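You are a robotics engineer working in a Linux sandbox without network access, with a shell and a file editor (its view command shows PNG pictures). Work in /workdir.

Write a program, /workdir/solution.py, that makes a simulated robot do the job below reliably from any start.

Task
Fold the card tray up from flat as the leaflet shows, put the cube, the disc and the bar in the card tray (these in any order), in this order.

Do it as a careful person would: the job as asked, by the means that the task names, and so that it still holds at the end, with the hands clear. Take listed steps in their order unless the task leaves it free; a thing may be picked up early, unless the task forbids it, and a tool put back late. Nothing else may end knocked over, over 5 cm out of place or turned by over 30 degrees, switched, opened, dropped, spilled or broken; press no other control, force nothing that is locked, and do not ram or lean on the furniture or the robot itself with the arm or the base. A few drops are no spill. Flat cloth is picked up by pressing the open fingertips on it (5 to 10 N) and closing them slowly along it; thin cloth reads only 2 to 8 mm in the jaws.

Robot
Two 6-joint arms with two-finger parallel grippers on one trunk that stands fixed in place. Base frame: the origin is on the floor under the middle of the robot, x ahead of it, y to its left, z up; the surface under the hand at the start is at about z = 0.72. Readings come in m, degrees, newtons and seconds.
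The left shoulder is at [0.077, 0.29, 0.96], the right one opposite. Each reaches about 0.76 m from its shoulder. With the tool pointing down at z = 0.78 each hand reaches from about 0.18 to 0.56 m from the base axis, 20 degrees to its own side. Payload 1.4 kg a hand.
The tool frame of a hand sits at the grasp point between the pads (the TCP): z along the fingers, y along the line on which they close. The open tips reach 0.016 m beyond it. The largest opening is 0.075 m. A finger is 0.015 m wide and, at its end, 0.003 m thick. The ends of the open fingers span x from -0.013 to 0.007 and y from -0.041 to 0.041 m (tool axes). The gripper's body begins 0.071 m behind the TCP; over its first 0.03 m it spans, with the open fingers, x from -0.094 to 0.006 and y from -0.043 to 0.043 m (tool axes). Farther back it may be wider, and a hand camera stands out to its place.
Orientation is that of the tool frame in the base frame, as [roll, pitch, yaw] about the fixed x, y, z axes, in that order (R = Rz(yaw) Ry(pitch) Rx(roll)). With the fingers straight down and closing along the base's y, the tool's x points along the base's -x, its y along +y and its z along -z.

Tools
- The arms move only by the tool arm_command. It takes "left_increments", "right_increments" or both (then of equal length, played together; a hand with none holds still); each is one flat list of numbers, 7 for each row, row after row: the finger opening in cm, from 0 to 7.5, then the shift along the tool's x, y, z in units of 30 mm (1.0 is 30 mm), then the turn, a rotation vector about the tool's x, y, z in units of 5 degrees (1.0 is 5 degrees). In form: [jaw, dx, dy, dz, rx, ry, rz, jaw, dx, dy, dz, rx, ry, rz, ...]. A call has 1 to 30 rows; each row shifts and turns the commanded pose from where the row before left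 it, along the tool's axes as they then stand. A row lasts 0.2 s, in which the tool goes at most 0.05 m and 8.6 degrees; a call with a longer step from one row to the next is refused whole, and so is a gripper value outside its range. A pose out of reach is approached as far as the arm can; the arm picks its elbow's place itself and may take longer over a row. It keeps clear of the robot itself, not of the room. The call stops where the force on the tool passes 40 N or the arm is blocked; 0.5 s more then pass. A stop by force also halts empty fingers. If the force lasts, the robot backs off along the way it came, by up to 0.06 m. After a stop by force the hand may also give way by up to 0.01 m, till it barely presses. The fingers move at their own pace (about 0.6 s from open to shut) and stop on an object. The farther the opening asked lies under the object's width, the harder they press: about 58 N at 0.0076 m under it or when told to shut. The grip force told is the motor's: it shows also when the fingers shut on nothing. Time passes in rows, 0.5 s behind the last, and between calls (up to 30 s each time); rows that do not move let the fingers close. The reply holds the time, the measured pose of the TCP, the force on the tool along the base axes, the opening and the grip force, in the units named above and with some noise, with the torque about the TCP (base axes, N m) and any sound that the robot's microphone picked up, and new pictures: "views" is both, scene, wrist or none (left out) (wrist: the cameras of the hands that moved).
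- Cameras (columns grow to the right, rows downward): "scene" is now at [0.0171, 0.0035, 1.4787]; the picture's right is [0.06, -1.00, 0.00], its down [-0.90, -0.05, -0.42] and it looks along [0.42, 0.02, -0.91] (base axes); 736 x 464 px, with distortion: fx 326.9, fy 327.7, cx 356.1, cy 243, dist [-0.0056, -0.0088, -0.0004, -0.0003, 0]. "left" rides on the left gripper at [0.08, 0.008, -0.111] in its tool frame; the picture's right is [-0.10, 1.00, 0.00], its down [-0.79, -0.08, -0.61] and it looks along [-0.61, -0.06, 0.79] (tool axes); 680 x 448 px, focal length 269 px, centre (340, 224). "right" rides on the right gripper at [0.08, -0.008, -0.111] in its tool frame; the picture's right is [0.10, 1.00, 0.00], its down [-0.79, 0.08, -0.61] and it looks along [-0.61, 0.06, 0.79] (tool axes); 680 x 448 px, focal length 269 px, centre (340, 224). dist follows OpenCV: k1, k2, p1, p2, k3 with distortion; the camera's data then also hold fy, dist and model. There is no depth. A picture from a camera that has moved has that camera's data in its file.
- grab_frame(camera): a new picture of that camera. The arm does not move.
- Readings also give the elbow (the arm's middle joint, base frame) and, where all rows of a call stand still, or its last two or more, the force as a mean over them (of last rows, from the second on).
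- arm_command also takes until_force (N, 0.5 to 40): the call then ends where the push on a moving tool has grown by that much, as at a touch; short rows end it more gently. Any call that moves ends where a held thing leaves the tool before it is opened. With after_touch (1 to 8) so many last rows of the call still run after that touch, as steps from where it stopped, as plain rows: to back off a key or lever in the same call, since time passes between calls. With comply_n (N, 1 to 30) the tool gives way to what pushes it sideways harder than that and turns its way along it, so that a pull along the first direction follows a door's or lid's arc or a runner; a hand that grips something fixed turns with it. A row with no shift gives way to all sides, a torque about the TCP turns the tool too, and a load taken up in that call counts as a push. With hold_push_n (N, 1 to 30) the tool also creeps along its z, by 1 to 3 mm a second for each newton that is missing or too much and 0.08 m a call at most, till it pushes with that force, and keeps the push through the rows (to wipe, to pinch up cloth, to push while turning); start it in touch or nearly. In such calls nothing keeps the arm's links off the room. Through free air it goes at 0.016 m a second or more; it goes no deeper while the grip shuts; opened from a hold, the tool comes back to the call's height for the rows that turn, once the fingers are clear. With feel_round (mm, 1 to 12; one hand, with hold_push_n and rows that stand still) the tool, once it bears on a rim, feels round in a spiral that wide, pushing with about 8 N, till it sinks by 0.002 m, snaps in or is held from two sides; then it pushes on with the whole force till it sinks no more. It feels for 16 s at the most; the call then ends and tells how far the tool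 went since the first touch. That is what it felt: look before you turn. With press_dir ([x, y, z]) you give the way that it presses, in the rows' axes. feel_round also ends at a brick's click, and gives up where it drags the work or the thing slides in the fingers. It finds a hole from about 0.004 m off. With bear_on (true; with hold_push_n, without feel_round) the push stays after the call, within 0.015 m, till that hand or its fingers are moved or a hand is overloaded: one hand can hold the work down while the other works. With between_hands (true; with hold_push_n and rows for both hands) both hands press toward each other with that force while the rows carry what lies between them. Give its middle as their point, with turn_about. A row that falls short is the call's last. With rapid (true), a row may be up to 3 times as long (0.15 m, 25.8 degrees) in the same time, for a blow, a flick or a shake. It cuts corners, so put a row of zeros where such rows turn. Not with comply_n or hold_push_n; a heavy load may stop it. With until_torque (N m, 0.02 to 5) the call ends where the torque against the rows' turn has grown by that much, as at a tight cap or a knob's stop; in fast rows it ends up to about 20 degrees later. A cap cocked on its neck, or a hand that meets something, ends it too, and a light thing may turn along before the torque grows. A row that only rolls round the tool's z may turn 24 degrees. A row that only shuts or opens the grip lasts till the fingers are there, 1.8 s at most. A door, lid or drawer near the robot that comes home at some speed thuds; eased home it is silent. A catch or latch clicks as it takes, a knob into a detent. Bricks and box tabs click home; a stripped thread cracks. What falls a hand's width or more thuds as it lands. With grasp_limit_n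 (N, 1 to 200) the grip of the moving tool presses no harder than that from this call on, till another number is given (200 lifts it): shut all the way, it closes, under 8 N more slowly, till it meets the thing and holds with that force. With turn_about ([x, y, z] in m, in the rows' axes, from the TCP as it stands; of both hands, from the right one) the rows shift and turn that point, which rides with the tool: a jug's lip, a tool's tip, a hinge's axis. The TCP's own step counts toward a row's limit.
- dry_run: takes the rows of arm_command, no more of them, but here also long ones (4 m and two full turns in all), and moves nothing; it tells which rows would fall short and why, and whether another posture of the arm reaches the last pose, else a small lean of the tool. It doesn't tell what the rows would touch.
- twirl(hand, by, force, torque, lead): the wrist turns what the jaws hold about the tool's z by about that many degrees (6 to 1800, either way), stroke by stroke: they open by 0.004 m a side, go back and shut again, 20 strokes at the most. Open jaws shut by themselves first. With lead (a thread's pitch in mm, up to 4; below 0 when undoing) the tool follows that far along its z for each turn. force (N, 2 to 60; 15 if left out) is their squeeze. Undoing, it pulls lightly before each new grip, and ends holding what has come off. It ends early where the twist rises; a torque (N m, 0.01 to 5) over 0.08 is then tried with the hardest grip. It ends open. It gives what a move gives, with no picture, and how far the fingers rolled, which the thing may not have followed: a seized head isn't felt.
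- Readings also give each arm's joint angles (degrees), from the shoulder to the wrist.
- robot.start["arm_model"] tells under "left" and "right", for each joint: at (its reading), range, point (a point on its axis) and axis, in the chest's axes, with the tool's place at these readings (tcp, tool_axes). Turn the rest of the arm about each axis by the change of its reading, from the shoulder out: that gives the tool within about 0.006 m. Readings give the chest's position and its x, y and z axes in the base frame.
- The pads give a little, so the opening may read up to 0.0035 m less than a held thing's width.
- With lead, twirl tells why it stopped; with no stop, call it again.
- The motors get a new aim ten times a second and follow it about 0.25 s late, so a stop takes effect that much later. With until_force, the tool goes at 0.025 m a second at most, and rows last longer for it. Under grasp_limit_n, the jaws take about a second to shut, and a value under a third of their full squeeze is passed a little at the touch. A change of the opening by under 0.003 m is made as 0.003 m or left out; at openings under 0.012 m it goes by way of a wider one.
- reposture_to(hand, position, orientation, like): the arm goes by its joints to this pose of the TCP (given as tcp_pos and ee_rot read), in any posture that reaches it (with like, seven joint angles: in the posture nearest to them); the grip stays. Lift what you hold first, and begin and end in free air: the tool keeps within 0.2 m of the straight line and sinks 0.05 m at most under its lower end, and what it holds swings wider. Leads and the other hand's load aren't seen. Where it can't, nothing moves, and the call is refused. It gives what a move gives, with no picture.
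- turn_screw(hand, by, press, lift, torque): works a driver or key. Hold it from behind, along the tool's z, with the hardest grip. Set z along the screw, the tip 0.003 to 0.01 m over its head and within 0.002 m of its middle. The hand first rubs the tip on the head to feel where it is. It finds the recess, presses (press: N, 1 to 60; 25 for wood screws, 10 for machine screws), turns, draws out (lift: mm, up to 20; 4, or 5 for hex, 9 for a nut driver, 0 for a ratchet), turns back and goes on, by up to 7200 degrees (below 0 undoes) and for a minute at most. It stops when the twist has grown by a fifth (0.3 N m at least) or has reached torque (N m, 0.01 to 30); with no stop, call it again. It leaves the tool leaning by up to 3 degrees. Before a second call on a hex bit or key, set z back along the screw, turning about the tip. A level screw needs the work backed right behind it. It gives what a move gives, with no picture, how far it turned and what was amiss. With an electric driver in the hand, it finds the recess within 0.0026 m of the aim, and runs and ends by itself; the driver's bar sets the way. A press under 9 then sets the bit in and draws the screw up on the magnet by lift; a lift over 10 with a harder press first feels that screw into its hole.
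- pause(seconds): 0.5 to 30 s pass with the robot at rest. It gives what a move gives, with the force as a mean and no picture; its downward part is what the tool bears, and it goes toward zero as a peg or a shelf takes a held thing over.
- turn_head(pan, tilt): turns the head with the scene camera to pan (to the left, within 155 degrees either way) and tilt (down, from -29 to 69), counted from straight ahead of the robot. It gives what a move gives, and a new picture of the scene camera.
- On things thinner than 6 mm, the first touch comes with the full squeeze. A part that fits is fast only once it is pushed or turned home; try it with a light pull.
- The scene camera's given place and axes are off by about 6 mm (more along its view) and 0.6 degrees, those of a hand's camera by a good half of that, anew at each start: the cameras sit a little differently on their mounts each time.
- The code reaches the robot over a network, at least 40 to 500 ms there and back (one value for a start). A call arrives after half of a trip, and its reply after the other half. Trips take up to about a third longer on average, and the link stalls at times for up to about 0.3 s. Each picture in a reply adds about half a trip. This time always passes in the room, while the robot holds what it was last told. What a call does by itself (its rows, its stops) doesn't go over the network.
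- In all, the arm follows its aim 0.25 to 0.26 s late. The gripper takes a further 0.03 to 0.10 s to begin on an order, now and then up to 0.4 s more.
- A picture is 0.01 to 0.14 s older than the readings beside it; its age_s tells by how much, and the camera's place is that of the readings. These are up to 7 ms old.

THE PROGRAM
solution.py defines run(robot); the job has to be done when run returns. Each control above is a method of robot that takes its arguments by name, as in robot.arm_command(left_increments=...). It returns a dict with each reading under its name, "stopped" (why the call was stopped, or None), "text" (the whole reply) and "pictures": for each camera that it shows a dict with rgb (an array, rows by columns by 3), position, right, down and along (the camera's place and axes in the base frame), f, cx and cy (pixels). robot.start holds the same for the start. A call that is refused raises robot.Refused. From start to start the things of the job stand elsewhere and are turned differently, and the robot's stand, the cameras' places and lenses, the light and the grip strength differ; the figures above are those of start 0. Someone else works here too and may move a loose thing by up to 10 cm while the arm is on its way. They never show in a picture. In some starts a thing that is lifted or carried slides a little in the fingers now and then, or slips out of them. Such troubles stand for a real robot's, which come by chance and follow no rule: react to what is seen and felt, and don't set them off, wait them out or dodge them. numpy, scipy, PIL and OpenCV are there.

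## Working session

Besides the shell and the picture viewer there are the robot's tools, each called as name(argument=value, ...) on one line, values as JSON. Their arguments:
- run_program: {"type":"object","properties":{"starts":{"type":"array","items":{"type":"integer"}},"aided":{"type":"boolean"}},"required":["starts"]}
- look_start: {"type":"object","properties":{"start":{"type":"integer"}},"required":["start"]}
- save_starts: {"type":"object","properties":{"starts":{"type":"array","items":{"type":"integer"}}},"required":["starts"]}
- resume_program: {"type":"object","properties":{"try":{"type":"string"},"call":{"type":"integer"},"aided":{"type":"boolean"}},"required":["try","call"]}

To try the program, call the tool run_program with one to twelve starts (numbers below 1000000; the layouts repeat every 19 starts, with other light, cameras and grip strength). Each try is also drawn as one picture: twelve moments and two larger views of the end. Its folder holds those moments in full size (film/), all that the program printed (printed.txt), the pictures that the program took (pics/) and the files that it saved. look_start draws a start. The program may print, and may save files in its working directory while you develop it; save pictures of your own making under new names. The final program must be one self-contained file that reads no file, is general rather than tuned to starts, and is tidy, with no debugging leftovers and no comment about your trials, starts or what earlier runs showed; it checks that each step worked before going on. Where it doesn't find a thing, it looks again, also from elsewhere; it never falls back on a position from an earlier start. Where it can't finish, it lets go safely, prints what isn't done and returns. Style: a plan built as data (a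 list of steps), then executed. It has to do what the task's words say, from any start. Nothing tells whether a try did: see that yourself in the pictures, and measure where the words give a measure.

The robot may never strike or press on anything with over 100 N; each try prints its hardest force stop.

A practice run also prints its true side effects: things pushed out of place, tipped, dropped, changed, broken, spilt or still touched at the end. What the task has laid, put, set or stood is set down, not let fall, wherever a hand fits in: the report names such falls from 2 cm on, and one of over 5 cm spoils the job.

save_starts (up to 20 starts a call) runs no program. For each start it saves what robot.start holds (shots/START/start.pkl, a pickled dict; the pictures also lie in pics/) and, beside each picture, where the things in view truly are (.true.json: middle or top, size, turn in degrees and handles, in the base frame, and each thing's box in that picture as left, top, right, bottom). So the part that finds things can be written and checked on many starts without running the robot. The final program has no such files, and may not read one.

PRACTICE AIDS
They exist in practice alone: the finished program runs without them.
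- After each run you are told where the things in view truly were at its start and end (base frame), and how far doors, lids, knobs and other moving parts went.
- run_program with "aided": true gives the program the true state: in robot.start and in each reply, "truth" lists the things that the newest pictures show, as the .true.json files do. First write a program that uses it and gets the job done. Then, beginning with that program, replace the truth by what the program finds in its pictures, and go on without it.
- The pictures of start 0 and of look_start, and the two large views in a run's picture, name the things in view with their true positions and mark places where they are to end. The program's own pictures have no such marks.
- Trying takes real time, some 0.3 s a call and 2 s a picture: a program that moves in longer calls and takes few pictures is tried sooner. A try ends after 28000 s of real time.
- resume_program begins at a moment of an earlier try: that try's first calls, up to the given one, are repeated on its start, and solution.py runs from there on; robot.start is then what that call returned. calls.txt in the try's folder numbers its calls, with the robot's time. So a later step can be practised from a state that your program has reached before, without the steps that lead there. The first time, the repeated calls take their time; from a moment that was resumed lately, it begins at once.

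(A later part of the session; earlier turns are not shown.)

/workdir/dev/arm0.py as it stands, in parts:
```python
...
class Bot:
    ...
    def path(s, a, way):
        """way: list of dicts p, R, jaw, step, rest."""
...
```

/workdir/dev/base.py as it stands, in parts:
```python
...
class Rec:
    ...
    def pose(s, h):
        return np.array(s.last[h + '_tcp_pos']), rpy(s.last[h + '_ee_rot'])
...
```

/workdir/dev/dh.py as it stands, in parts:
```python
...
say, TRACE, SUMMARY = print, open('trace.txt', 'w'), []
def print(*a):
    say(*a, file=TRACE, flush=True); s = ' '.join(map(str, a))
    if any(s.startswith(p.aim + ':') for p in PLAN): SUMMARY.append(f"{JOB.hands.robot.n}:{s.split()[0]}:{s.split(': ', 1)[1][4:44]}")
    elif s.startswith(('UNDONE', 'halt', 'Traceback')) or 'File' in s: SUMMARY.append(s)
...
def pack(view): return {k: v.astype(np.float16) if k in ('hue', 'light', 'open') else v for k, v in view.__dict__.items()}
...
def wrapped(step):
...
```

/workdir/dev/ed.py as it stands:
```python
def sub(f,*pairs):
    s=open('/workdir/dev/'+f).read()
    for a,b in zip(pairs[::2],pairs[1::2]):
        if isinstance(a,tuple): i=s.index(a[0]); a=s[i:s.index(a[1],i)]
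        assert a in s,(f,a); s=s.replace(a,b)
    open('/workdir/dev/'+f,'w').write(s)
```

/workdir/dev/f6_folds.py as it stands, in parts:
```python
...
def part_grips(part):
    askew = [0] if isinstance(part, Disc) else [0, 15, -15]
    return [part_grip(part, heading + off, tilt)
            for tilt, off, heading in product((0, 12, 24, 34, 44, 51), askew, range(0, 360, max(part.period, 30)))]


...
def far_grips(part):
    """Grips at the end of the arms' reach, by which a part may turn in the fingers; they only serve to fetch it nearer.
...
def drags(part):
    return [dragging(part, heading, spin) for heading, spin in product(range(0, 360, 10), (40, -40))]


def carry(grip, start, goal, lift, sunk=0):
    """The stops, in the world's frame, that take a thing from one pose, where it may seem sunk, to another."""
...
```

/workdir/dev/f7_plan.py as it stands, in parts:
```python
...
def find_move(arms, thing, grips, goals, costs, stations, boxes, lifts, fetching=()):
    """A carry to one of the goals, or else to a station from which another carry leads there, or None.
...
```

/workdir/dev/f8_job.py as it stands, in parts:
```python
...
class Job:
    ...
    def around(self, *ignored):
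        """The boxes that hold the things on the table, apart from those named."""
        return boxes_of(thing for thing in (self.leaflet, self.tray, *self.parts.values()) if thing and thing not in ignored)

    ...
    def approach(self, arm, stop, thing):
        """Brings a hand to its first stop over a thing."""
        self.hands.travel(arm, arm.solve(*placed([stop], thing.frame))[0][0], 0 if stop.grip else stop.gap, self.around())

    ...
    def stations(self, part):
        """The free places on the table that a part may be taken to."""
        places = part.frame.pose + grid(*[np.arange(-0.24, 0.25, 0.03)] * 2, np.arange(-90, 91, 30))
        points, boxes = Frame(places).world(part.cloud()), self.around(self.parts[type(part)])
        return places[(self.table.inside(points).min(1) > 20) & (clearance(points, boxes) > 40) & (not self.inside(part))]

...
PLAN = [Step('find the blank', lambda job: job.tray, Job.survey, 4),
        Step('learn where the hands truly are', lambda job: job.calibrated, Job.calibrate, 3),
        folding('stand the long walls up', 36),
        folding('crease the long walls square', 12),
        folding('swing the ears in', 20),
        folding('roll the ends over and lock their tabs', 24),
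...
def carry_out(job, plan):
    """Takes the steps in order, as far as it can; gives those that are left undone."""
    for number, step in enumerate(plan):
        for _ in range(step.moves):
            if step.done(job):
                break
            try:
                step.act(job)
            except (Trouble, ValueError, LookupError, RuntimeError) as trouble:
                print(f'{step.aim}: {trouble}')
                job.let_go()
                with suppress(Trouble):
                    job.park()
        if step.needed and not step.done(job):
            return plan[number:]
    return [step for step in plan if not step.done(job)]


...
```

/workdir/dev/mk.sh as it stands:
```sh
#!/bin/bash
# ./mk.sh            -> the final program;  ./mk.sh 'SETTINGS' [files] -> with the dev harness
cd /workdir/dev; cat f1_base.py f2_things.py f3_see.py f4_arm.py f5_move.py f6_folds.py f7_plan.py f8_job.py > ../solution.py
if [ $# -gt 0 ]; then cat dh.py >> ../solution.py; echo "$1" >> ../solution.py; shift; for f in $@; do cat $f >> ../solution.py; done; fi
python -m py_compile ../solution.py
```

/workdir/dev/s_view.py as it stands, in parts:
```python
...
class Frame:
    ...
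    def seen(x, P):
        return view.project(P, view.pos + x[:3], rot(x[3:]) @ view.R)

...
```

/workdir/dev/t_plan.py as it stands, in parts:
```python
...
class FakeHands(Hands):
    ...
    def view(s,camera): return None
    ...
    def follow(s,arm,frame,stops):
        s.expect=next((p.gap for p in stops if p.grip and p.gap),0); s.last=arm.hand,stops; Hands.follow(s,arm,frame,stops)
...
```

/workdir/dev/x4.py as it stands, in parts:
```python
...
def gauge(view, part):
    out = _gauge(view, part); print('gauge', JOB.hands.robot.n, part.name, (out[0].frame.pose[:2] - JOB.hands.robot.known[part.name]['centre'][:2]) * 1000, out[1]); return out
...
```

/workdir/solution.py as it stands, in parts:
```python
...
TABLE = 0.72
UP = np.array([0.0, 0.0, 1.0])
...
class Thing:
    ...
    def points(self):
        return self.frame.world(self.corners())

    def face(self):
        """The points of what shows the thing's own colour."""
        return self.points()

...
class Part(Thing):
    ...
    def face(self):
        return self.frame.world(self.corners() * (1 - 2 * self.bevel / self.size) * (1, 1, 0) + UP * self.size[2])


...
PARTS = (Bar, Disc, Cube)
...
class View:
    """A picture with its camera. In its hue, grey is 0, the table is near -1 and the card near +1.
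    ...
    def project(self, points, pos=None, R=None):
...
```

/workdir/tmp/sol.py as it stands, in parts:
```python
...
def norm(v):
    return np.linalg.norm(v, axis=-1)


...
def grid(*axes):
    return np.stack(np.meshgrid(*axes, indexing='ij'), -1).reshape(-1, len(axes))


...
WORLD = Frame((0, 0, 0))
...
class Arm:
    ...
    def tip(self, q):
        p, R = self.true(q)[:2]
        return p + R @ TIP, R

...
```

```bash
cd /workdir/dev; python - <<'E'
from ed import sub
sub('f8_job.py', """            return plan[number:]
""", """            return [earlier for earlier in plan[:number] if not earlier.done(job)] + plan[number:]
""")
E
cat > x5.py <<'E'

def far_plan(job, part, boxes):
    goals = grid([0.38, 0.42], [-0.12, -0.06], np.arange(0, 360, 30))
    return find_move(job.arms, part, part_grips(part), goals, np.zeros(len(goals)), job.stations(part), boxes, (68,), (far_grips(part), drags(part)))
def experiment(job):
    carry_out(job, [wrapped(s) for s in PLAN[:2]])
    kind = max(job.parts, key=lambda k: norm(job.parts[k].frame.pose[:2] - (0.08, 0)))
    part = job.parts[kind]
    boxes = job.around(part, job.tray)
    arm, grip, goal, lift = far_plan(job, part, boxes)
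    job.approach(arm, grip[0], part)
    views = [job.hands.view(arm.hand)]
    states = [(arm.q, arm.aim, arm.tip(arm.q), arm.tip(arm.aim))]
    spot = job.spot(views[0], part); seen, sunk = gauge(views[0], spot)
    for up in (35, 20, 10, 0):
        job.hands.follow(arm, WORLD, carry(grip, seen.frame.pose, goal, lift, sunk - up)[1:2])
        views.append(job.hands.view(arm.hand)); states.append((arm.q, arm.aim, arm.tip(arm.q), arm.tip(arm.aim)))
    K = job.hands.robot.known
    pickle.dump(dict(views=[pack(v) for v in views], states=states, kind=kind.name, part=part.frame.pose, spot=spot.frame.pose, seen=seen.frame.pose, sunk=sunk,
                     known=K, grip=[(s.place, s.R, s.gap) for s in grip], hand=arm.hand), open('near.pkl', 'wb'))
    tilt = np.degrees(np.arccos(-grip[1].R[2, 2]))
    try:
        job.hands.follow(arm, WORLD, carry(grip, seen.frame.pose, goal, lift, sunk)[2:]); out = 'ok'
    except Trouble as t: out = str(t)
    SUMMARY.append(f'{kind.name} {arm.hand} tilt {tilt:.0f} press {grip[2].press} at {part.frame.pose * (1000, 1000, 1)} sunk {sunk} {out}')
E
./mk.sh 'FIRST=0' x5.py
```

```text
(no output)
```

run_program(starts=[164,169,170,5009,5014,5015,4999,5028], aided=true)

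```text
start 164: the program ran to its end; ended at 120 s after 54 calls; force stops 0; side effects: none; picture: runs/122_start164/film.png
truly, at the start (base frame, m): card tray middle [0.323, -0.147, 0.721], turned -164.0 degrees; cube middle [0.542, 0.105, 0.736], turned 125.0 degrees; card tray inside top [0.324, -0.151, 0.723], turned -164.0 degrees; disc middle [0.644, -0.122, 0.73], turned 100.0 degrees; bar middle [0.735, -0.018, 0.729], turned -149.0 degrees; card tray back wall middle [0.347, -0.232, 0.721], turned to 0.0 degrees (shut 90.0, open 0.0); card tray left back ear middle [0.464, -0.197, 0.721], turned to 0.0 degrees (shut 90.0, open 0.0); card tray left front ear middle [0.417, -0.03, 0.721], turned to 0.0 degrees (shut 90.0, open 0.0); card tray front wall middle [0.299, -0.062, 0.721], turned to 0.0 degrees (shut 90.0, open 0.0); card tray left outer wall middle [0.443, -0.113, 0.721], turned to 0.0 degrees (shut 90.0, open 0.0); leaflet middle [0.585, -0.424, 0.853], turned -137.0 degrees; card tray left wall top middle [0.472, -0.105, 0.721], turned to 0.0 degrees (shut 90.0, open 0.0); card tray right back ear middle [0.229, -0.263, 0.721], turned to 0.0 degrees (shut 90.0, open 0.0); card tray left inner wall middle [0.5, -0.097, 0.721], turned to 0.0 degrees (shut 90.0, open 0.0); card tray right outer wall middle [0.203, -0.181, 0.721], turned to 0.0 degrees (shut 90.0, open 0.0); card tray right front ear middle [0.182, -0.096, 0.721], turned to 0.0 degrees (shut 90.0, open 0.0)
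truly, at the end (base frame, m): card tray middle [0.323, -0.147, 0.721], turned -164.0 degrees; cube middle [0.542, 0.105, 0.736], turned 125.0 degrees; card tray inside top [0.324, -0.151, 0.723], turned -164.0 degrees; disc middle [0.644, -0.122, 0.73], turned 100.0 degrees; bar middle [0.679, 0.042, 0.729], turned -139.0 degrees; card tray left inner wall middle [0.5, -0.097, 0.721], turned to 0.0 degrees (shut 90.0, open 0.0); card tray left wall top middle [0.472, -0.105, 0.721], turned to 0.0 degrees (shut 90.0, open 0.0); card tray left front ear middle [0.417, -0.03, 0.721], turned to 0.0 degrees (shut 90.0, open 0.0); card tray right back ear middle [0.229, -0.263, 0.721], turned to 0.0 degrees (shut 90.0, open 0.0); card tray left outer wall middle [0.443, -0.113, 0.721], turned to 0.0 degrees (shut 90.0, open 0.0); card tray back wall middle [0.347, -0.232, 0.721], turned to 0.0 degrees (shut 90.0, open 0.0); card tray right outer wall middle [0.203, -0.181, 0.721], turned to 0.0 degrees (shut 90.0, open 0.0); black air hose middle [0.076, -0.491, 0.724]; card tray left back ear middle [0.464, -0.197, 0.721], turned to 0.0 degrees (shut 90.0, open 0.0); black hose plug middle [0.174, -0.589, 0.727], turned 45.0 degrees; red air hose middle [0.043, -0.524, 0.724]
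truly, parts that move: card tray back wall turns from 90 (shut) to 0 (open) degrees: 0 at the start, 0 to 0 on the way, 0 at the end; card tray left back ear turns from 90 (shut) to 0 (open) degrees: 0 at the start, 0 to 0 on the way, 0 at the end; card tray left front ear turns from 90 (shut) to 0 (open) degrees: 0 at the start, 0 to 0 on the way, 0 at the end; card tray front wall turns from 90 (shut) to 0 (open) degrees: 0 at the start, 0 to 0 on the way, 0 at the end; card tray left outer wall turns from 90 (shut) to 0 (open) degrees: 0 at the start, 0 to 0 on the way, 0 at the end; card tray left wall top turns from 90 (shut) to 0 (open) degrees: 0 at the start, 0 to 0 on the way, 0 at the end; card tray right back ear turns from 90 (shut) to 0 (open) degrees: 0 at the start, 0 to 0 on the way, 0 at the end; card tray left inner wall turns from 90 (shut) to 0 (open) degrees: 0 at the start, 0 to 0 on the way, 0 at the end
bar left tilt 57 press 0 at [715.7 -19.9 120. ] sunk 5.25 ok calls 54 t 120

start 169: the program ran to its end; ended at 126 s after 59 calls; force stops 0; side effects: none; picture: runs/122_start169/film.png
truly, at the start (base frame, m): card tray middle [0.318, -0.131, 0.721], turned -165.0 degrees; cube middle [0.403, 0.051, 0.736], turned -155.0 degrees; card tray inside top [0.319, -0.135, 0.723], turned -165.0 degrees; disc middle [0.579, -0.029, 0.73], turned 83.0 degrees; bar middle [0.715, 0.043, 0.729], turned -137.0 degrees; card tray back wall middle [0.341, -0.217, 0.721], turned to 0.0 degrees (shut 90.0, open 0.0); card tray front wall middle [0.296, -0.046, 0.721], turned to 0.0 degrees (shut 90.0, open 0.0); card tray right back ear middle [0.222, -0.246, 0.721], turned to 0.0 degrees (shut 90.0, open 0.0); card tray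 left back ear middle [0.458, -0.184, 0.721], turned to 0.0 degrees (shut 90.0, open 0.0); card tray right outer wall middle [0.197, -0.163, 0.721], turned to 0.0 degrees (shut 90.0, open 0.0); card tray right front ear middle [0.178, -0.078, 0.721], turned to 0.0 degrees (shut 90.0, open 0.0); card tray left front ear middle [0.414, -0.017, 0.721], turned to 0.0 degrees (shut 90.0, open 0.0); card tray right wall top middle [0.169, -0.171, 0.721], turned to 0.0 degrees (shut 90.0, open 0.0); card tray left outer wall middle [0.439, -0.1, 0.721], turned to 0.0 degrees (shut 90.0, open 0.0); card tray right inner wall middle [0.14, -0.178, 0.721], turned to 0.0 degrees (shut 90.0, open 0.0); card tray left wall top middle [0.468, -0.092, 0.721], turned to 0.0 degrees (shut 90.0, open 0.0)
truly, at the end (base frame, m): card tray middle [0.318, -0.131, 0.721], turned -165.0 degrees; cube middle [0.403, 0.051, 0.736], turned -155.0 degrees; card tray inside top [0.319, -0.135, 0.723], turned -165.0 degrees; disc middle [0.579, -0.029, 0.73], turned 83.0 degrees; bar middle [0.69, 0.078, 0.729], turned -116.0 degrees; card tray left inner wall middle [0.497, -0.085, 0.721], turned to 0.0 degrees (shut 90.0, open 0.0); card tray left wall top middle [0.468, -0.092, 0.721], turned to 0.0 degrees (shut 90.0, open 0.0); card tray left front ear middle [0.414, -0.017, 0.721], turned to 0.0 degrees (shut 90.0, open 0.0); card tray right back ear middle [0.222, -0.246, 0.721], turned to 0.0 degrees (shut 90.0, open 0.0); card tray left outer wall middle [0.439, -0.1, 0.721], turned to 0.0 degrees (shut 90.0, open 0.0); black air hose middle [0.076, -0.491, 0.724]; card tray back wall middle [0.341, -0.217, 0.721], turned to 0.0 degrees (shut 90.0, open 0.0); black hose plug middle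 [0.174, -0.589, 0.727], turned 45.0 degrees; card tray right outer wall middle [0.197, -0.163, 0.721], turned to 0.0 degrees (shut 90.0, open 0.0); red air hose middle [0.043, -0.524, 0.724]; card tray left back ear middle [0.458, -0.184, 0.721], turned to 0.0 degrees (shut 90.0, open 0.0)
truly, parts that move: card tray back wall turns from 90 (shut) to 0 (open) degrees: 0 at the start, 0 to 0 on the way, 0 at the end; card tray front wall turns from 90 (shut) to 0 (open) degrees: 0 at the start, 0 to 0 on the way, 0 at the end; card tray right back ear turns from 90 (shut) to 0 (open) degrees: 0 at the start, 0 to 0 on the way, 0 at the end; card tray left back ear turns from 90 (shut) to 0 (open) degrees: 0 at the start, 0 to 0 on the way, 0 at the end; card tray right outer wall turns from 90 (shut) to 0 (open) degrees: 0 at the start, 0 to 0 on the way, 0 at the end; card tray right front ear turns from 90 (shut) to 0 (open) degrees: 0 at the start, 0 to 0 on the way, 0 at the end; card tray left front ear turns from 90 (shut) to 0 (open) degrees: 0 at the start, 0 to 0 on the way, 0 at the end; card tray right wall top turns from 90 (shut) to 0 (open) degrees: 0 at the start, 0 to 0 on the way, 0 at the end
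bar left tilt 51 press 0 at [714.4  37.2 133.2] sunk 3.75 ok calls 59 t 126

start 170: the program ran to its end; ended at 121 s after 61 calls; force stops 0; side effects: none; picture: runs/122_start170/film.png
truly, at the start (base frame, m): card tray middle [0.455, -0.091, 0.721], turned -166.0 degrees; cube middle [0.688, 0.019, 0.736], turned 19.0 degrees; card tray inside top [0.456, -0.095, 0.723], turned -166.0 degrees; disc middle [0.667, 0.118, 0.73], turned 31.0 degrees; bar middle [0.632, 0.239, 0.729], turned -3.0 degrees; card tray right back ear middle [0.356, -0.204, 0.721], turned to 0.0 degrees (shut 90.0, open 0.0); card tray right outer wall middle [0.333, -0.12, 0.721], turned to 0.0 degrees (shut 90.0, open 0.0); card tray right wall top middle [0.304, -0.127, 0.721], turned to 0.0 degrees (shut 90.0, open 0.0); card tray right inner wall middle [0.276, -0.134, 0.721], turned to 0.0 degrees (shut 90.0, open 0.0); card tray back wall middle [0.475, -0.177, 0.721], turned to 0.0 degrees (shut 90.0, open 0.0); card tray right front ear middle [0.316, -0.035, 0.721], turned to 0.0 degrees (shut 90.0, open 0.0); card tray front wall middle [0.434, -0.005, 0.721], turned to 0.0 degrees (shut 90.0, open 0.0); card tray left back ear middle [0.594, -0.147, 0.721], turned to 0.0 degrees (shut 90.0, open 0.0); card tray left outer wall middle [0.576, -0.062, 0.721], turned to 0.0 degrees (shut 90.0, open 0.0); black air hose middle [0.182, -0.385, 0.724]; card tray left front ear middle [0.553, 0.022, 0.721], turned to 0.0 degrees (shut 90.0, open 0.0)
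truly, at the end (base frame, m): card tray middle [0.455, -0.091, 0.721], turned -166.0 degrees; cube middle [0.688, 0.019, 0.736], turned 19.0 degrees; card tray inside top [0.456, -0.095, 0.723], turned -166.0 degrees; disc middle [0.667, 0.118, 0.73], turned 31.0 degrees; bar middle [0.561, 0.176, 0.729], turned -40.0 degrees; card tray left front ear middle [0.553, 0.022, 0.721], turned to 0.0 degrees (shut 90.0, open 0.0); card tray front wall middle [0.434, -0.005, 0.721], turned to 0.0 degrees (shut 90.0, open 0.0); card tray left wall top middle [0.605, -0.055, 0.721], turned to 0.0 degrees (shut 90.0, open 0.0); card tray left outer wall middle [0.576, -0.062, 0.721], turned to 0.0 degrees (shut 90.0, open 0.0); card tray left inner wall middle [0.634, -0.048, 0.721], turned to 0.0 degrees (shut 90.0, open 0.0); black air hose middle [0.182, -0.385, 0.724]; red air hose middle [0.149, -0.418, 0.724]; black hose plug middle [0.28, -0.483, 0.727], turned 45.0 degrees; yellow air hose middle [0.116, -0.451, 0.724]; red hose plug middle [0.254, -0.523, 0.727], turned 45.0 degrees; card tray right front ear middle [0.316, -0.035, 0.721], turned to 0.0 degrees (shut 90.0, open 0.0)
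truly, parts that move: card tray right back ear turns from 90 (shut) to 0 (open) degrees: 0 at the start, 0 to 0 on the way, 0 at the end; card tray right outer wall turns from 90 (shut) to 0 (open) degrees: 0 at the start, 0 to 0 on the way, 0 at the end; card tray right wall top turns from 90 (shut) to 0 (open) degrees: 0 at the start, 0 to 0 on the way, 0 at the end; card tray right inner wall turns from 90 (shut) to 0 (open) degrees: 0 at the start, 0 to 0 on the way, 0 at the end; card tray back wall turns from 90 (shut) to 0 (open) degrees: 0 at the start, 0 to 0 on the way, 0 at the end; card tray right front ear turns from 90 (shut) to 0 (open) degrees: 0 at the start, 0 to 0 on the way, 0 at the end; card tray front wall turns from 90 (shut) to 0 (open) degrees: 0 at the start, 0 to 0 on the way, 0 at the end; card tray left back ear turns from 90 (shut) to 0 (open) degrees: 0 at the start, 0 to 0 on the way, 0 at the end
bar left tilt 44 press 0 at [635.2 240.9  88.1] sunk 2.25 ok calls 61 t 121

start 5009: the program ran to its end; ended at 114 s after 54 calls; force stops 0; side effects: none; picture: runs/122_start5009/film.png
truly, at the start (base frame, m): card tray middle [0.323, -0.147, 0.721], turned -164.0 degrees; cube middle [0.542, 0.105, 0.736], turned 125.0 degrees; card tray inside top [0.324, -0.151, 0.723], turned -164.0 degrees; disc middle [0.644, -0.122, 0.73], turned 100.0 degrees; bar middle [0.735, -0.018, 0.729], turned -149.0 degrees; card tray back wall middle [0.347, -0.232, 0.721], turned to 0.0 degrees (shut 90.0, open 0.0); card tray left back ear middle [0.464, -0.197, 0.721], turned to 0.0 degrees (shut 90.0, open 0.0); card tray left outer wall middle [0.443, -0.113, 0.721], turned to 0.0 degrees (shut 90.0, open 0.0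); card tray left front ear middle [0.417, -0.03, 0.721], turned to 0.0 degrees (shut 90.0, open 0.0); card tray front wall middle [0.299, -0.062, 0.721], turned to 0.0 degrees (shut 90.0, open 0.0); card tray left wall top middle [0.472, -0.105, 0.721], turned to 0.0 degrees (shut 90.0, open 0.0); card tray right back ear middle [0.229, -0.263, 0.721], turned to 0.0 degrees (shut 90.0, open 0.0); card tray right outer wall middle [0.203, -0.181, 0.721], turned to 0.0 degrees (shut 90.0, open 0.0); card tray left inner wall middle [0.5, -0.097, 0.721], turned to 0.0 degrees (shut 90.0, open 0.0); card tray right front ear middle [0.182, -0.096, 0.721], turned to 0.0 degrees (shut 90.0, open 0.0); leaflet middle [0.585, -0.424, 0.853], turned -137.0 degrees
truly, at the end (base frame, m): card tray middle [0.323, -0.147, 0.721], turned -164.0 degrees; cube middle [0.542, 0.105, 0.736], turned 125.0 degrees; card tray inside top [0.324, -0.151, 0.723], turned -164.0 degrees; disc middle [0.644, -0.122, 0.73], turned 100.0 degrees; bar middle [0.685, 0.039, 0.729], turned -140.0 degrees; card tray left inner wall middle [0.5, -0.097, 0.721], turned to 0.0 degrees (shut 90.0, open 0.0); card tray left wall top middle [0.472, -0.105, 0.721], turned to 0.0 degrees (shut 90.0, open 0.0); card tray left front ear middle [0.417, -0.03, 0.721], turned to 0.0 degrees (shut 90.0, open 0.0); card tray right back ear middle [0.229, -0.263, 0.721], turned to 0.0 degrees (shut 90.0, open 0.0); card tray left outer wall middle [0.443, -0.113, 0.721], turned to 0.0 degrees (shut 90.0, open 0.0); card tray back wall middle [0.347, -0.232, 0.721], turned to 0.0 degrees (shut 90.0, open 0.0); black air hose middle [0.076, -0.491, 0.724]; card tray right outer wall middle [0.203, -0.181, 0.721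], turned to 0.0 degrees (shut 90.0, open 0.0); black hose plug middle [0.174, -0.589, 0.727], turned 45.0 degrees; card tray left back ear middle [0.464, -0.197, 0.721], turned to 0.0 degrees (shut 90.0, open 0.0); red air hose middle [0.043, -0.524, 0.724]
truly, parts that move: card tray back wall turns from 90 (shut) to 0 (open) degrees: 0 at the start, 0 to 0 on the way, 0 at the end; card tray left back ear turns from 90 (shut) to 0 (open) degrees: 0 at the start, 0 to 0 on the way, 0 at the end; card tray left outer wall turns from 90 (shut) to 0 (open) degrees: 0 at the start, 0 to 0 on the way, 0 at the end; card tray left front ear turns from 90 (shut) to 0 (open) degrees: 0 at the start, 0 to 0 on the way, 0 at the end; card tray front wall turns from 90 (shut) to 0 (open) degrees: 0 at the start, 0 to 0 on the way, 0 at the end; card tray left wall top turns from 90 (shut) to 0 (open) degrees: 0 at the start, 0 to 0 on the way, 0 at the end; card tray right back ear turns from 90 (shut) to 0 (open) degrees: 0 at the start, 0 to 0 on the way, 0 at the end; card tray right outer wall turns from 90 (shut) to 0 (open) degrees: 0 at the start, 0 to 0 on the way, 0 at the end
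bar left tilt 57 press 0 at [716.6 -20.3 123.9] sunk 0.0 ok calls 54 t 113

start 5014: the program ran to its end; ended at 114 s after 55 calls; force stops 0; side effects: none; picture: runs/122_start5014/film.png
truly, at the start (base frame, m): card tray middle [0.318, -0.131, 0.721], turned -165.0 degrees; cube middle [0.403, 0.051, 0.736], turned -155.0 degrees; card tray inside top [0.319, -0.135, 0.723], turned -165.0 degrees; disc middle [0.579, -0.029, 0.73], turned 83.0 degrees; bar middle [0.715, 0.043, 0.729], turned -137.0 degrees; card tray front wall middle [0.296, -0.046, 0.721], turned to 0.0 degrees (shut 90.0, open 0.0); card tray left front ear middle [0.414, -0.017, 0.721], turned to 0.0 degrees (shut 90.0, open 0.0); card tray left outer wall middle [0.439, -0.1, 0.721], turned to 0.0 degrees (shut 90.0, open 0.0); card tray right front ear middle [0.178, -0.078, 0.721], turned to 0.0 degrees (shut 90.0, open 0.0); card tray back wall middle [0.341, -0.217, 0.721], turned to 0.0 degrees (shut 90.0, open 0.0); card tray left wall top middle [0.468, -0.092, 0.721], turned to 0.0 degrees (shut 90.0, open 0.0); card tray right back ear middle [0.222, -0.246, 0.721], turned to 0.0 degrees (shut 90.0, open 0.0); card tray right outer wall middle [0.197, -0.163, 0.721], turned to 0.0 degrees (shut 90.0, open 0.0); card tray left inner wall middle [0.497, -0.085, 0.721], turned to 0.0 degrees (shut 90.0, open 0.0); card tray left back ear middle [0.458, -0.184, 0.721], turned to 0.0 degrees (shut 90.0, open 0.0); leaflet middle [0.647, -0.339, 0.853], turned -124.0 degrees
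truly, at the end (base frame, m): card tray middle [0.318, -0.131, 0.721], turned -165.0 degrees; cube middle [0.403, 0.051, 0.736], turned -155.0 degrees; card tray inside top [0.319, -0.135, 0.723], turned -165.0 degrees; disc middle [0.579, -0.029, 0.73], turned 83.0 degrees; bar middle [0.663, 0.052, 0.729], turned -113.0 degrees; card tray left inner wall middle [0.497, -0.085, 0.721], turned to 0.0 degrees (shut 90.0, open 0.0); card tray left wall top middle [0.468, -0.092, 0.721], turned to 0.0 degrees (shut 90.0, open 0.0); card tray left front ear middle [0.414, -0.017, 0.721], turned to 0.0 degrees (shut 90.0, open 0.0); card tray left outer wall middle [0.439, -0.1, 0.721], turned to 0.0 degrees (shut 90.0, open 0.0); card tray right back ear middle [0.222, -0.246, 0.721], turned to 0.0 degrees (shut 90.0, open 0.0); black air hose middle [0.076, -0.491, 0.724]; card tray left back ear middle [0.458, -0.184, 0.721], turned to 0.0 degrees (shut 90.0, open 0.0); card tray back wall middle [0.341, -0.217, 0.721], turned to 0.0 degrees (shut 90.0, open 0.0); black hose plug middle [0.174, -0.589, 0.727], turned 45.0 degrees; card tray right outer wall middle [0.197, -0.163, 0.721], turned to 0.0 degrees (shut 90.0, open 0.0); red air hose middle [0.043, -0.524, 0.724]
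truly, parts that move: card tray front wall turns from 90 (shut) to 0 (open) degrees: 0 at the start, 0 to 0 on the way, 0 at the end; card tray left front ear turns from 90 (shut) to 0 (open) degrees: 0 at the start, 0 to 0 on the way, 0 at the end; card tray left outer wall turns from 90 (shut) to 0 (open) degrees: 0 at the start, 0 to 0 on the way, 0 at the end; card tray right front ear turns from 90 (shut) to 0 (open) degrees: 0 at the start, 0 to 0 on the way, 0 at the end; card tray back wall turns from 90 (shut) to 0 (open) degrees: 0 at the start, 0 to 0 on the way, 0 at the end; card tray left wall top turns from 90 (shut) to 0 (open) degrees: 0 at the start, 0 to 0 on the way, 0 at the end; card tray right back ear turns from 90 (shut) to 0 (open) degrees: 0 at the start, 0 to 0 on the way, 0 at the end; card tray right outer wall turns from 90 (shut) to 0 (open) degrees: 0 at the start, 0 to 0 on the way, 0 at the end
bar left tilt 51 press 0 at [716.4  41.1 131. ] sunk 3.75 ok calls 55 t 114

start 5015: the program ran to its end; ended at 137 s after 62 calls; force stops 0; side effects: none; picture: runs/122_start5015/film.png
truly, at the start (base frame, m): card tray middle [0.455, -0.091, 0.721], turned -166.0 degrees; cube middle [0.688, 0.019, 0.736], turned 19.0 degrees; card tray inside top [0.456, -0.095, 0.723], turned -166.0 degrees; disc middle [0.667, 0.119, 0.73], turned 31.0 degrees; bar middle [0.632, 0.239, 0.729], turned -3.0 degrees; card tray front wall middle [0.434, -0.005, 0.721], turned to 0.0 degrees (shut 90.0, open 0.0); card tray right inner wall middle [0.276, -0.134, 0.721], turned to 0.0 degrees (shut 90.0, open 0.0); card tray right wall top middle [0.304, -0.127, 0.721], turned to 0.0 degrees (shut 90.0, open 0.0);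 card tray right front ear middle [0.316, -0.035, 0.721], turned to 0.0 degrees (shut 90.0, open 0.0); card tray right outer wall middle [0.333, -0.12, 0.721], turned to 0.0 degrees (shut 90.0, open 0.0); card tray left front ear middle [0.553, 0.022, 0.721], turned to 0.0 degrees (shut 90.0, open 0.0); card tray right back ear middle [0.357, -0.204, 0.721], turned to 0.0 degrees (shut 90.0, open 0.0); card tray back wall middle [0.476, -0.177, 0.721], turned to 0.0 degrees (shut 90.0, open 0.0); card tray left outer wall middle [0.576, -0.061, 0.721], turned to 0.0 degrees (shut 90.0, open 0.0); card tray left wall top middle [0.605, -0.054, 0.721], turned to 0.0 degrees (shut 90.0, open 0.0); card tray left inner wall middle [0.634, -0.048, 0.721], turned to 0.0 degrees (shut 90.0, open 0.0)
truly, at the end (base frame, m): card tray middle [0.455, -0.091, 0.721], turned -166.0 degrees; cube middle [0.688, 0.019, 0.736], turned 19.0 degrees; card tray inside top [0.456, -0.095, 0.723], turned -166.0 degrees; disc middle [0.667, 0.119, 0.73], turned 31.0 degrees; bar middle [0.584, 0.211, 0.729], turned -39.0 degrees; card tray left front ear middle [0.553, 0.022, 0.721], turned to 0.0 degrees (shut 90.0, open 0.0); card tray front wall middle [0.434, -0.005, 0.721], turned to 0.0 degrees (shut 90.0, open 0.0); card tray left inner wall middle [0.634, -0.048, 0.721], turned to 0.0 degrees (shut 90.0, open 0.0); card tray left wall top middle [0.605, -0.054, 0.721], turned to 0.0 degrees (shut 90.0, open 0.0); black air hose middle [0.182, -0.385, 0.724]; card tray left outer wall middle [0.576, -0.061, 0.721], turned to 0.0 degrees (shut 90.0, open 0.0); red air hose middle [0.149, -0.418, 0.724]; black hose plug middle [0.281, -0.483, 0.727], turned 45.0 degrees; yellow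 air hose middle [0.116, -0.451, 0.724]; red hose plug middle [0.254, -0.523, 0.727], turned 45.0 degrees; yellow hose plug middle [0.221, -0.556, 0.727], turned 45.0 degrees
truly, parts that move: card tray front wall turns from 90 (shut) to 0 (open) degrees: 0 at the start, 0 to 0 on the way, 0 at the end; card tray right inner wall turns from 90 (shut) to 0 (open) degrees: 0 at the start, 0 to 0 on the way, 0 at the end; card tray right wall top turns from 90 (shut) to 0 (open) degrees: 0 at the start, 0 to 0 on the way, 0 at the end; card tray right front ear turns from 90 (shut) to 0 (open) degrees: 0 at the start, 0 to 0 on the way, 0 at the end; card tray right outer wall turns from 90 (shut) to 0 (open) degrees: 0 at the start, 0 to 0 on the way, 0 at the end; card tray left front ear turns from 90 (shut) to 0 (open) degrees: 0 at the start, 0 to 0 on the way, 0 at the end; card tray right back ear turns from 90 (shut) to 0 (open) degrees: 0 at the start, 0 to 0 on the way, 0 at the end; card tray back wall turns from 90 (shut) to 0 (open) degrees: 0 at the start, 0 to 0 on the way, 0 at the end
bar left tilt 44 press 0 at [633.6 234.3  86.1] sunk 1.5 ok calls 62 t 137

start 4999: the program ran to its end; ended at 127 s after 65 calls; force stops 0; side effects: none; picture: runs/122_start4999/film.png
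truly, at the start (base frame, m): card tray middle [0.429, -0.195, 0.721], turned -111.0 degrees; cube middle [0.526, 0.097, 0.736], turned -98.0 degrees; card tray inside top [0.433, -0.197, 0.723], turned -111.0 degrees; disc middle [0.707, 0.04, 0.73], turned -138.0 degrees; bar middle [0.657, 0.102, 0.729], turned -77.0 degrees; card tray front wall middle [0.347, -0.164, 0.721], turned to 0.0 degrees (shut 90.0, open 0.0); card tray left front ear middle [0.392, -0.05, 0.721], turned to 0.0 degrees (shut 90.0, open 0.0); card tray right front ear middle [0.305, -0.278, 0.721], turned to 0.0 degrees (shut 90.0, open 0.0); card tray left outer wall middle [0.474, -0.078, 0.721], turned to 0.0 degrees (shut 90.0, open 0.0); card tray right outer wall middle [0.385, -0.312, 0.721], turned to 0.0 degrees (shut 90.0, open 0.0); card tray back wall middle [0.512, -0.226, 0.721], turned to 0.0 degrees (shut 90.0, open 0.0); card tray left wall top middle [0.484, -0.05, 0.721], turned to 0.0 degrees (shut 90.0, open 0.0); card tray right wall top middle [0.374, -0.34, 0.721], turned to 0.0 degrees (shut 90.0, open 0.0); card tray left inner wall middle [0.495, -0.023, 0.721], turned to 0.0 degrees (shut 90.0, open 0.0); card tray left back ear middle [0.554, -0.112, 0.721], turned to 0.0 degrees (shut 90.0, open 0.0); card tray right inner wall middle [0.364, -0.367, 0.721], turned to 0.0 degrees (shut 90.0, open 0.0)
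truly, at the end (base frame, m): card tray middle [0.429, -0.195, 0.721], turned -111.0 degrees; cube middle [0.526, 0.097, 0.736], turned -98.0 degrees; card tray inside top [0.433, -0.197, 0.723], turned -111.0 degrees; disc middle [0.686, 0.016, 0.73], turned -138.0 degrees; bar middle [0.657, 0.102, 0.729], turned -77.0 degrees; card tray left back ear middle [0.554, -0.112, 0.721], turned to 0.0 degrees (shut 90.0, open 0.0); card tray left inner wall middle [0.495, -0.023, 0.721], turned to 0.0 degrees (shut 90.0, open 0.0); card tray left wall top middle [0.484, -0.05, 0.721], turned to 0.0 degrees (shut 90.0, open 0.0); card tray left outer wall middle [0.474, -0.078, 0.721], turned to 0.0 degrees (shut 90.0, open 0.0); card tray back wall middle [0.512, -0.226, 0.721], turned to 0.0 degrees (shut 90.0, open 0.0); black air hose middle [0.147, -0.421, 0.724]; card tray left front ear middle [0.392, -0.05, 0.721], turned to 0.0 degrees (shut 90.0, open 0.0); card tray right front ear middle [0.305, -0.278, 0.721], turned to 0.0 degrees (shut 90.0, open 0.0); red air hose middle [0.114, -0.453, 0.724]; black hose plug middle [0.245, -0.518, 0.727], turned 45.0 degrees; card tray right inner wall middle [0.364, -0.367, 0.721], turned to 0.0 degrees (shut 90.0, open 0.0)
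truly, parts that move: card tray front wall turns from 90 (shut) to 0 (open) degrees: 0 at the start, 0 to 0 on the way, 0 at the end; card tray left front ear turns from 90 (shut) to 0 (open) degrees: 0 at the start, 0 to 0 on the way, 0 at the end; card tray right front ear turns from 90 (shut) to 0 (open) degrees: 0 at the start, 0 to 0 on the way, 0 at the end; card tray left outer wall turns from 90 (shut) to 0 (open) degrees: 0 at the start, 0 to 0 on the way, 0 at the end; card tray right outer wall turns from 90 (shut) to 0 (open) degrees: 0 at the start, 0 to 0 on the way, 0 at the end; card tray back wall turns from 90 (shut) to 0 (open) degrees: 0 at the start, 0 to 0 on the way, 0 at the end; card tray left wall top turns from 90 (shut) to 0 (open) degrees: 0 at the start, 0 to 0 on the way, 0 at the end; card tray right wall top turns from 90 (shut) to 0 (open) degrees: 0 at the start, 0 to 0 on the way, 0 at the end
disc left tilt 51 press 0 at [692.3  35.7  12.4] sunk 1.5 the left arm was held up: stopped in row 15 (left hand): the held thing left the tool; the commanded pose is now the measured one calls 65 t 127

start 5028: the program ran to its end; ended at 121 s after 54 calls; force stops 0; side effects: none; picture: runs/122_start5028/film.png
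truly, at the start (base frame, m): card tray middle [0.323, -0.147, 0.721], turned -164.0 degrees; cube middle [0.542, 0.105, 0.736], turned 125.0 degrees; card tray inside top [0.324, -0.151, 0.723], turned -164.0 degrees; disc middle [0.644, -0.122, 0.73], turned 100.0 degrees; bar middle [0.735, -0.018, 0.729], turned -149.0 degrees; card tray back wall middle [0.347, -0.232, 0.721], turned to 0.0 degrees (shut 90.0, open 0.0); card tray left front ear middle [0.417, -0.03, 0.721], turned to 0.0 degrees (shut 90.0, open 0.0); card tray front wall middle [0.299, -0.062, 0.721], turned to 0.0 degrees (shut 90.0, open 0.0); card tray left back ear middle [0.464, -0.197, 0.721], turned to 0.0 degrees (shut 90.0, open 0.0); card tray right back ear middle [0.229, -0.263, 0.721], turned to 0.0 degrees (shut 90.0, open 0.0); card tray left outer wall middle [0.443, -0.113, 0.721], turned to 0.0 degrees (shut 90.0, open 0.0); card tray right outer wall middle [0.203, -0.181, 0.721], turned to 0.0 degrees (shut 90.0, open 0.0); card tray left wall top middle [0.472, -0.105, 0.721], turned to 0.0 degrees (shut 90.0, open 0.0); card tray right front ear middle [0.182, -0.096, 0.721], turned to 0.0 degrees (shut 90.0, open 0.0); card tray left inner wall middle [0.5, -0.097, 0.721], turned to 0.0 degrees (shut 90.0, open 0.0); leaflet middle [0.585, -0.424, 0.853], turned -137.0 degrees
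truly, at the end (base frame, m): card tray middle [0.323, -0.147, 0.721], turned -164.0 degrees; cube middle [0.542, 0.105, 0.736], turned 125.0 degrees; card tray inside top [0.324, -0.151, 0.723], turned -164.0 degrees; disc middle [0.644, -0.122, 0.73], turned 100.0 degrees; bar middle [0.623, 0.014, 0.729], turned -141.0 degrees; card tray left inner wall middle [0.5, -0.097, 0.721], turned to 0.0 degrees (shut 90.0, open 0.0); card tray left wall top middle [0.472, -0.105, 0.721], turned to 0.0 degrees (shut 90.0, open 0.0); card tray left front ear middle [0.417, -0.03, 0.721], turned to 0.0 degrees (shut 90.0, open 0.0); card tray left outer wall middle [0.443, -0.113, 0.721], turned to 0.0 degrees (shut 90.0, open 0.0); card tray right back ear middle [0.229, -0.263, 0.721], turned to 0.0 degrees (shut 90.0, open 0.0); card tray left back ear middle [0.464, -0.197, 0.721], turned to 0.0 degrees (shut 90.0, open 0.0); card tray back wall middle [0.347, -0.232, 0.721], turned to 0.0 degrees (shut 90.0, open 0.0); card tray right outer wall middle [0.203, -0.181, 0.721], turned to 0.0 degrees (shut 90.0, open 0.0); black air hose middle [0.076, -0.491, 0.724]; card tray front wall middle [0.299, -0.062, 0.721], turned to 0.0 degrees (shut 90.0, open 0.0); black hose plug middle [0.174, -0.589, 0.727], turned 45.0 degrees
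truly, parts that move: card tray back wall turns from 90 (shut) to 0 (open) degrees: 0 at the start, 0 to 0 on the way, 0 at the end; card tray left front ear turns from 90 (shut) to 0 (open) degrees: 0 at the start, 0 to 0 on the way, 0 at the end; card tray front wall turns from 90 (shut) to 0 (open) degrees: 0 at the start, 0 to 0 on the way, 0 at the end; card tray left back ear turns from 90 (shut) to 0 (open) degrees: 0 at the start, 0 to 0 on the way, 0 at the end; card tray right back ear turns from 90 (shut) to 0 (open) degrees: 0 at the start, 0 to 0 on the way, 0 at the end; card tray left outer wall turns from 90 (shut) to 0 (open) degrees: 0 at the start, 0 to 0 on the way, 0 at the end; card tray right outer wall turns from 90 (shut) to 0 (open) degrees: 0 at the start, 0 to 0 on the way, 0 at the end; card tray left wall top turns from 90 (shut) to 0 (open) degrees: 0 at the start, 0 to 0 on the way, 0 at the end
bar left tilt 60 press 0 at [720.6 -20.  120. ] sunk 1.5 ok calls 54 t 120
```

```bash
cd /workdir/dev; ./mk.sh; cat > t_near.py <<'E'
import sys, pickle, glob; sys.path.insert(0, '/workdir')
from solution import *
np.set_printoptions(precision=1, suppress=True, linewidth=200)
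def unpack(d):
    v = View.__new__(View); v.__dict__.update({k: x.astype(np.float32) if k in ('hue', 'light', 'open') else x for k, x in d.items()}); return v
def load(f):
    d = pickle.load(open(f, 'rb')); d['views'] = [unpack(v) for v in d['views']]; d['K'] = {k.name: k for k in PARTS}[d['kind']]; return d
def crop(v, parts, size=56, zoom=2.5):
    c = v.project(parts[0][0].points()).mean(0).astype(int)
    im = cv2.cvtColor(np.clip(v.light * 1.3, 0, 255).astype(np.uint8), cv2.COLOR_GRAY2BGR)
    im[..., 2] = np.clip(v.light * 1.3 * (1 + 0.25 * v.hue), 0, 255); im[..., 0] = np.clip(v.light * 1.3 * (1 - 0.25 * v.hue), 0, 255)
    im = cv2.copyMakeBorder(im, 200, 200, 200, 200, 0)[c[1] + 200 - size:c[1] + 200 + size, c[0] + 200 - size:c[0] + 200 + size]
    im = cv2.resize(im, None, fx=zoom, fy=zoom, interpolation=cv2.INTER_CUBIC)
    for p, sunk, col in parts:
        for pts in (p.points(), p.face()):
            uv = ((v.project(pts - UP * sunk / 1000) - c + size + 0.5) * zoom).astype(np.int32)
            cv2.polylines(im, [cv2.convexHull(uv)], True, col, 1)
    return im
if __name__ == '__main__':
    rows = []
    for f in sorted(glob.glob('/workdir/runs/122_*/near.pkl')):
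        d = load(f)
        print(f.split('/')[3], d['kind'], 'off', [((s[2][0] - s[3][0]) * 1000) for s in d['states']][1:], 'tipz', np.array([s[2][0][2] - TABLE for s in d['states']]) * 1000 + d['sunk'])
        rows.append(np.hstack([crop(v, [(d['K'](d['seen']), d['sunk'], (0, 255, 0))]) for v in d['views']]))
    cv2.imwrite('o1.png', np.vstack(rows[:4])); cv2.imwrite('o2.png', np.vstack(rows[4:]))
E
python t_near.py | sed 's/array//g'
```

```text
122_start164 bar off [([-1.6,  0.8, -6.4]), ([-0.8, -0. , -0.8]), ([-1.1,  0.3,  1. ]), ([-0.5, -0.5,  1.2])] tipz [81.  39.7 30.3 22.1 12.3]
122_start169 bar off [([-1. ,  0.4, -1. ]), ([-1. ,  0.2, -0.5]), ([-0.1, -1.1,  0.9]), ([-0.1, -0.2, -1.6])] tipz [74.1 39.4 24.9 16.4  3.9]
122_start170 bar off [([ 2.2, -0.2,  0.5]), ([ 0.4, -0.6,  0.4]), ([ 0.8,  0.1, -0.6]), ([ 0.9,  0.3, -0.5])] tipz [73.8 40.9 25.9 14.9  5. ]
122_start4999 disc off [([-10.2,   4.4, -19.1]), ([ -7.5,   2.4, -17. ]), ([ -7.2,   3. , -15. ]), ([-1.2,  1.1, -6.9])] tipz [72.6 22.   9.1  1.1 -0.8]
122_start5009 bar off [([-0. ,  0.2,  0.2]), ([-0.5,  1. , -4.5]), ([ 5.1, -1.9,  4.9]), ([ 2.9, -0.5,  1.6])] tipz [75.2 46.4 26.7 26.1 12.7]
122_start5014 bar off [([ 0.2, -0.9, -0.7]), ([0.6, 0.3, 0.2]), ([ 1. ,  0.1, -0. ]), ([ 1.2, -0.3,  0.6])] tipz [73.4 39.7 25.7 15.4  6.1]
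122_start5015 bar off [([-1.1,  0.1, -1.3]), ([ 0.4, -0.3,  0.6]), ([-0.2, -1. , -0.3]), ([ 0.3, -0.4, -0.4])] tipz [71.7 39.2 26.1 15.2  5.1]
122_start5028 bar off [([-1.8, -0.9, -1.1]), ([-0.5,  0.2,  0.6]), ([-1.6,  0.5, -1.4]), ([-1.1,  0.8, -0.9])] tipz [78.1 44.9 31.5 19.6 10. ]
```

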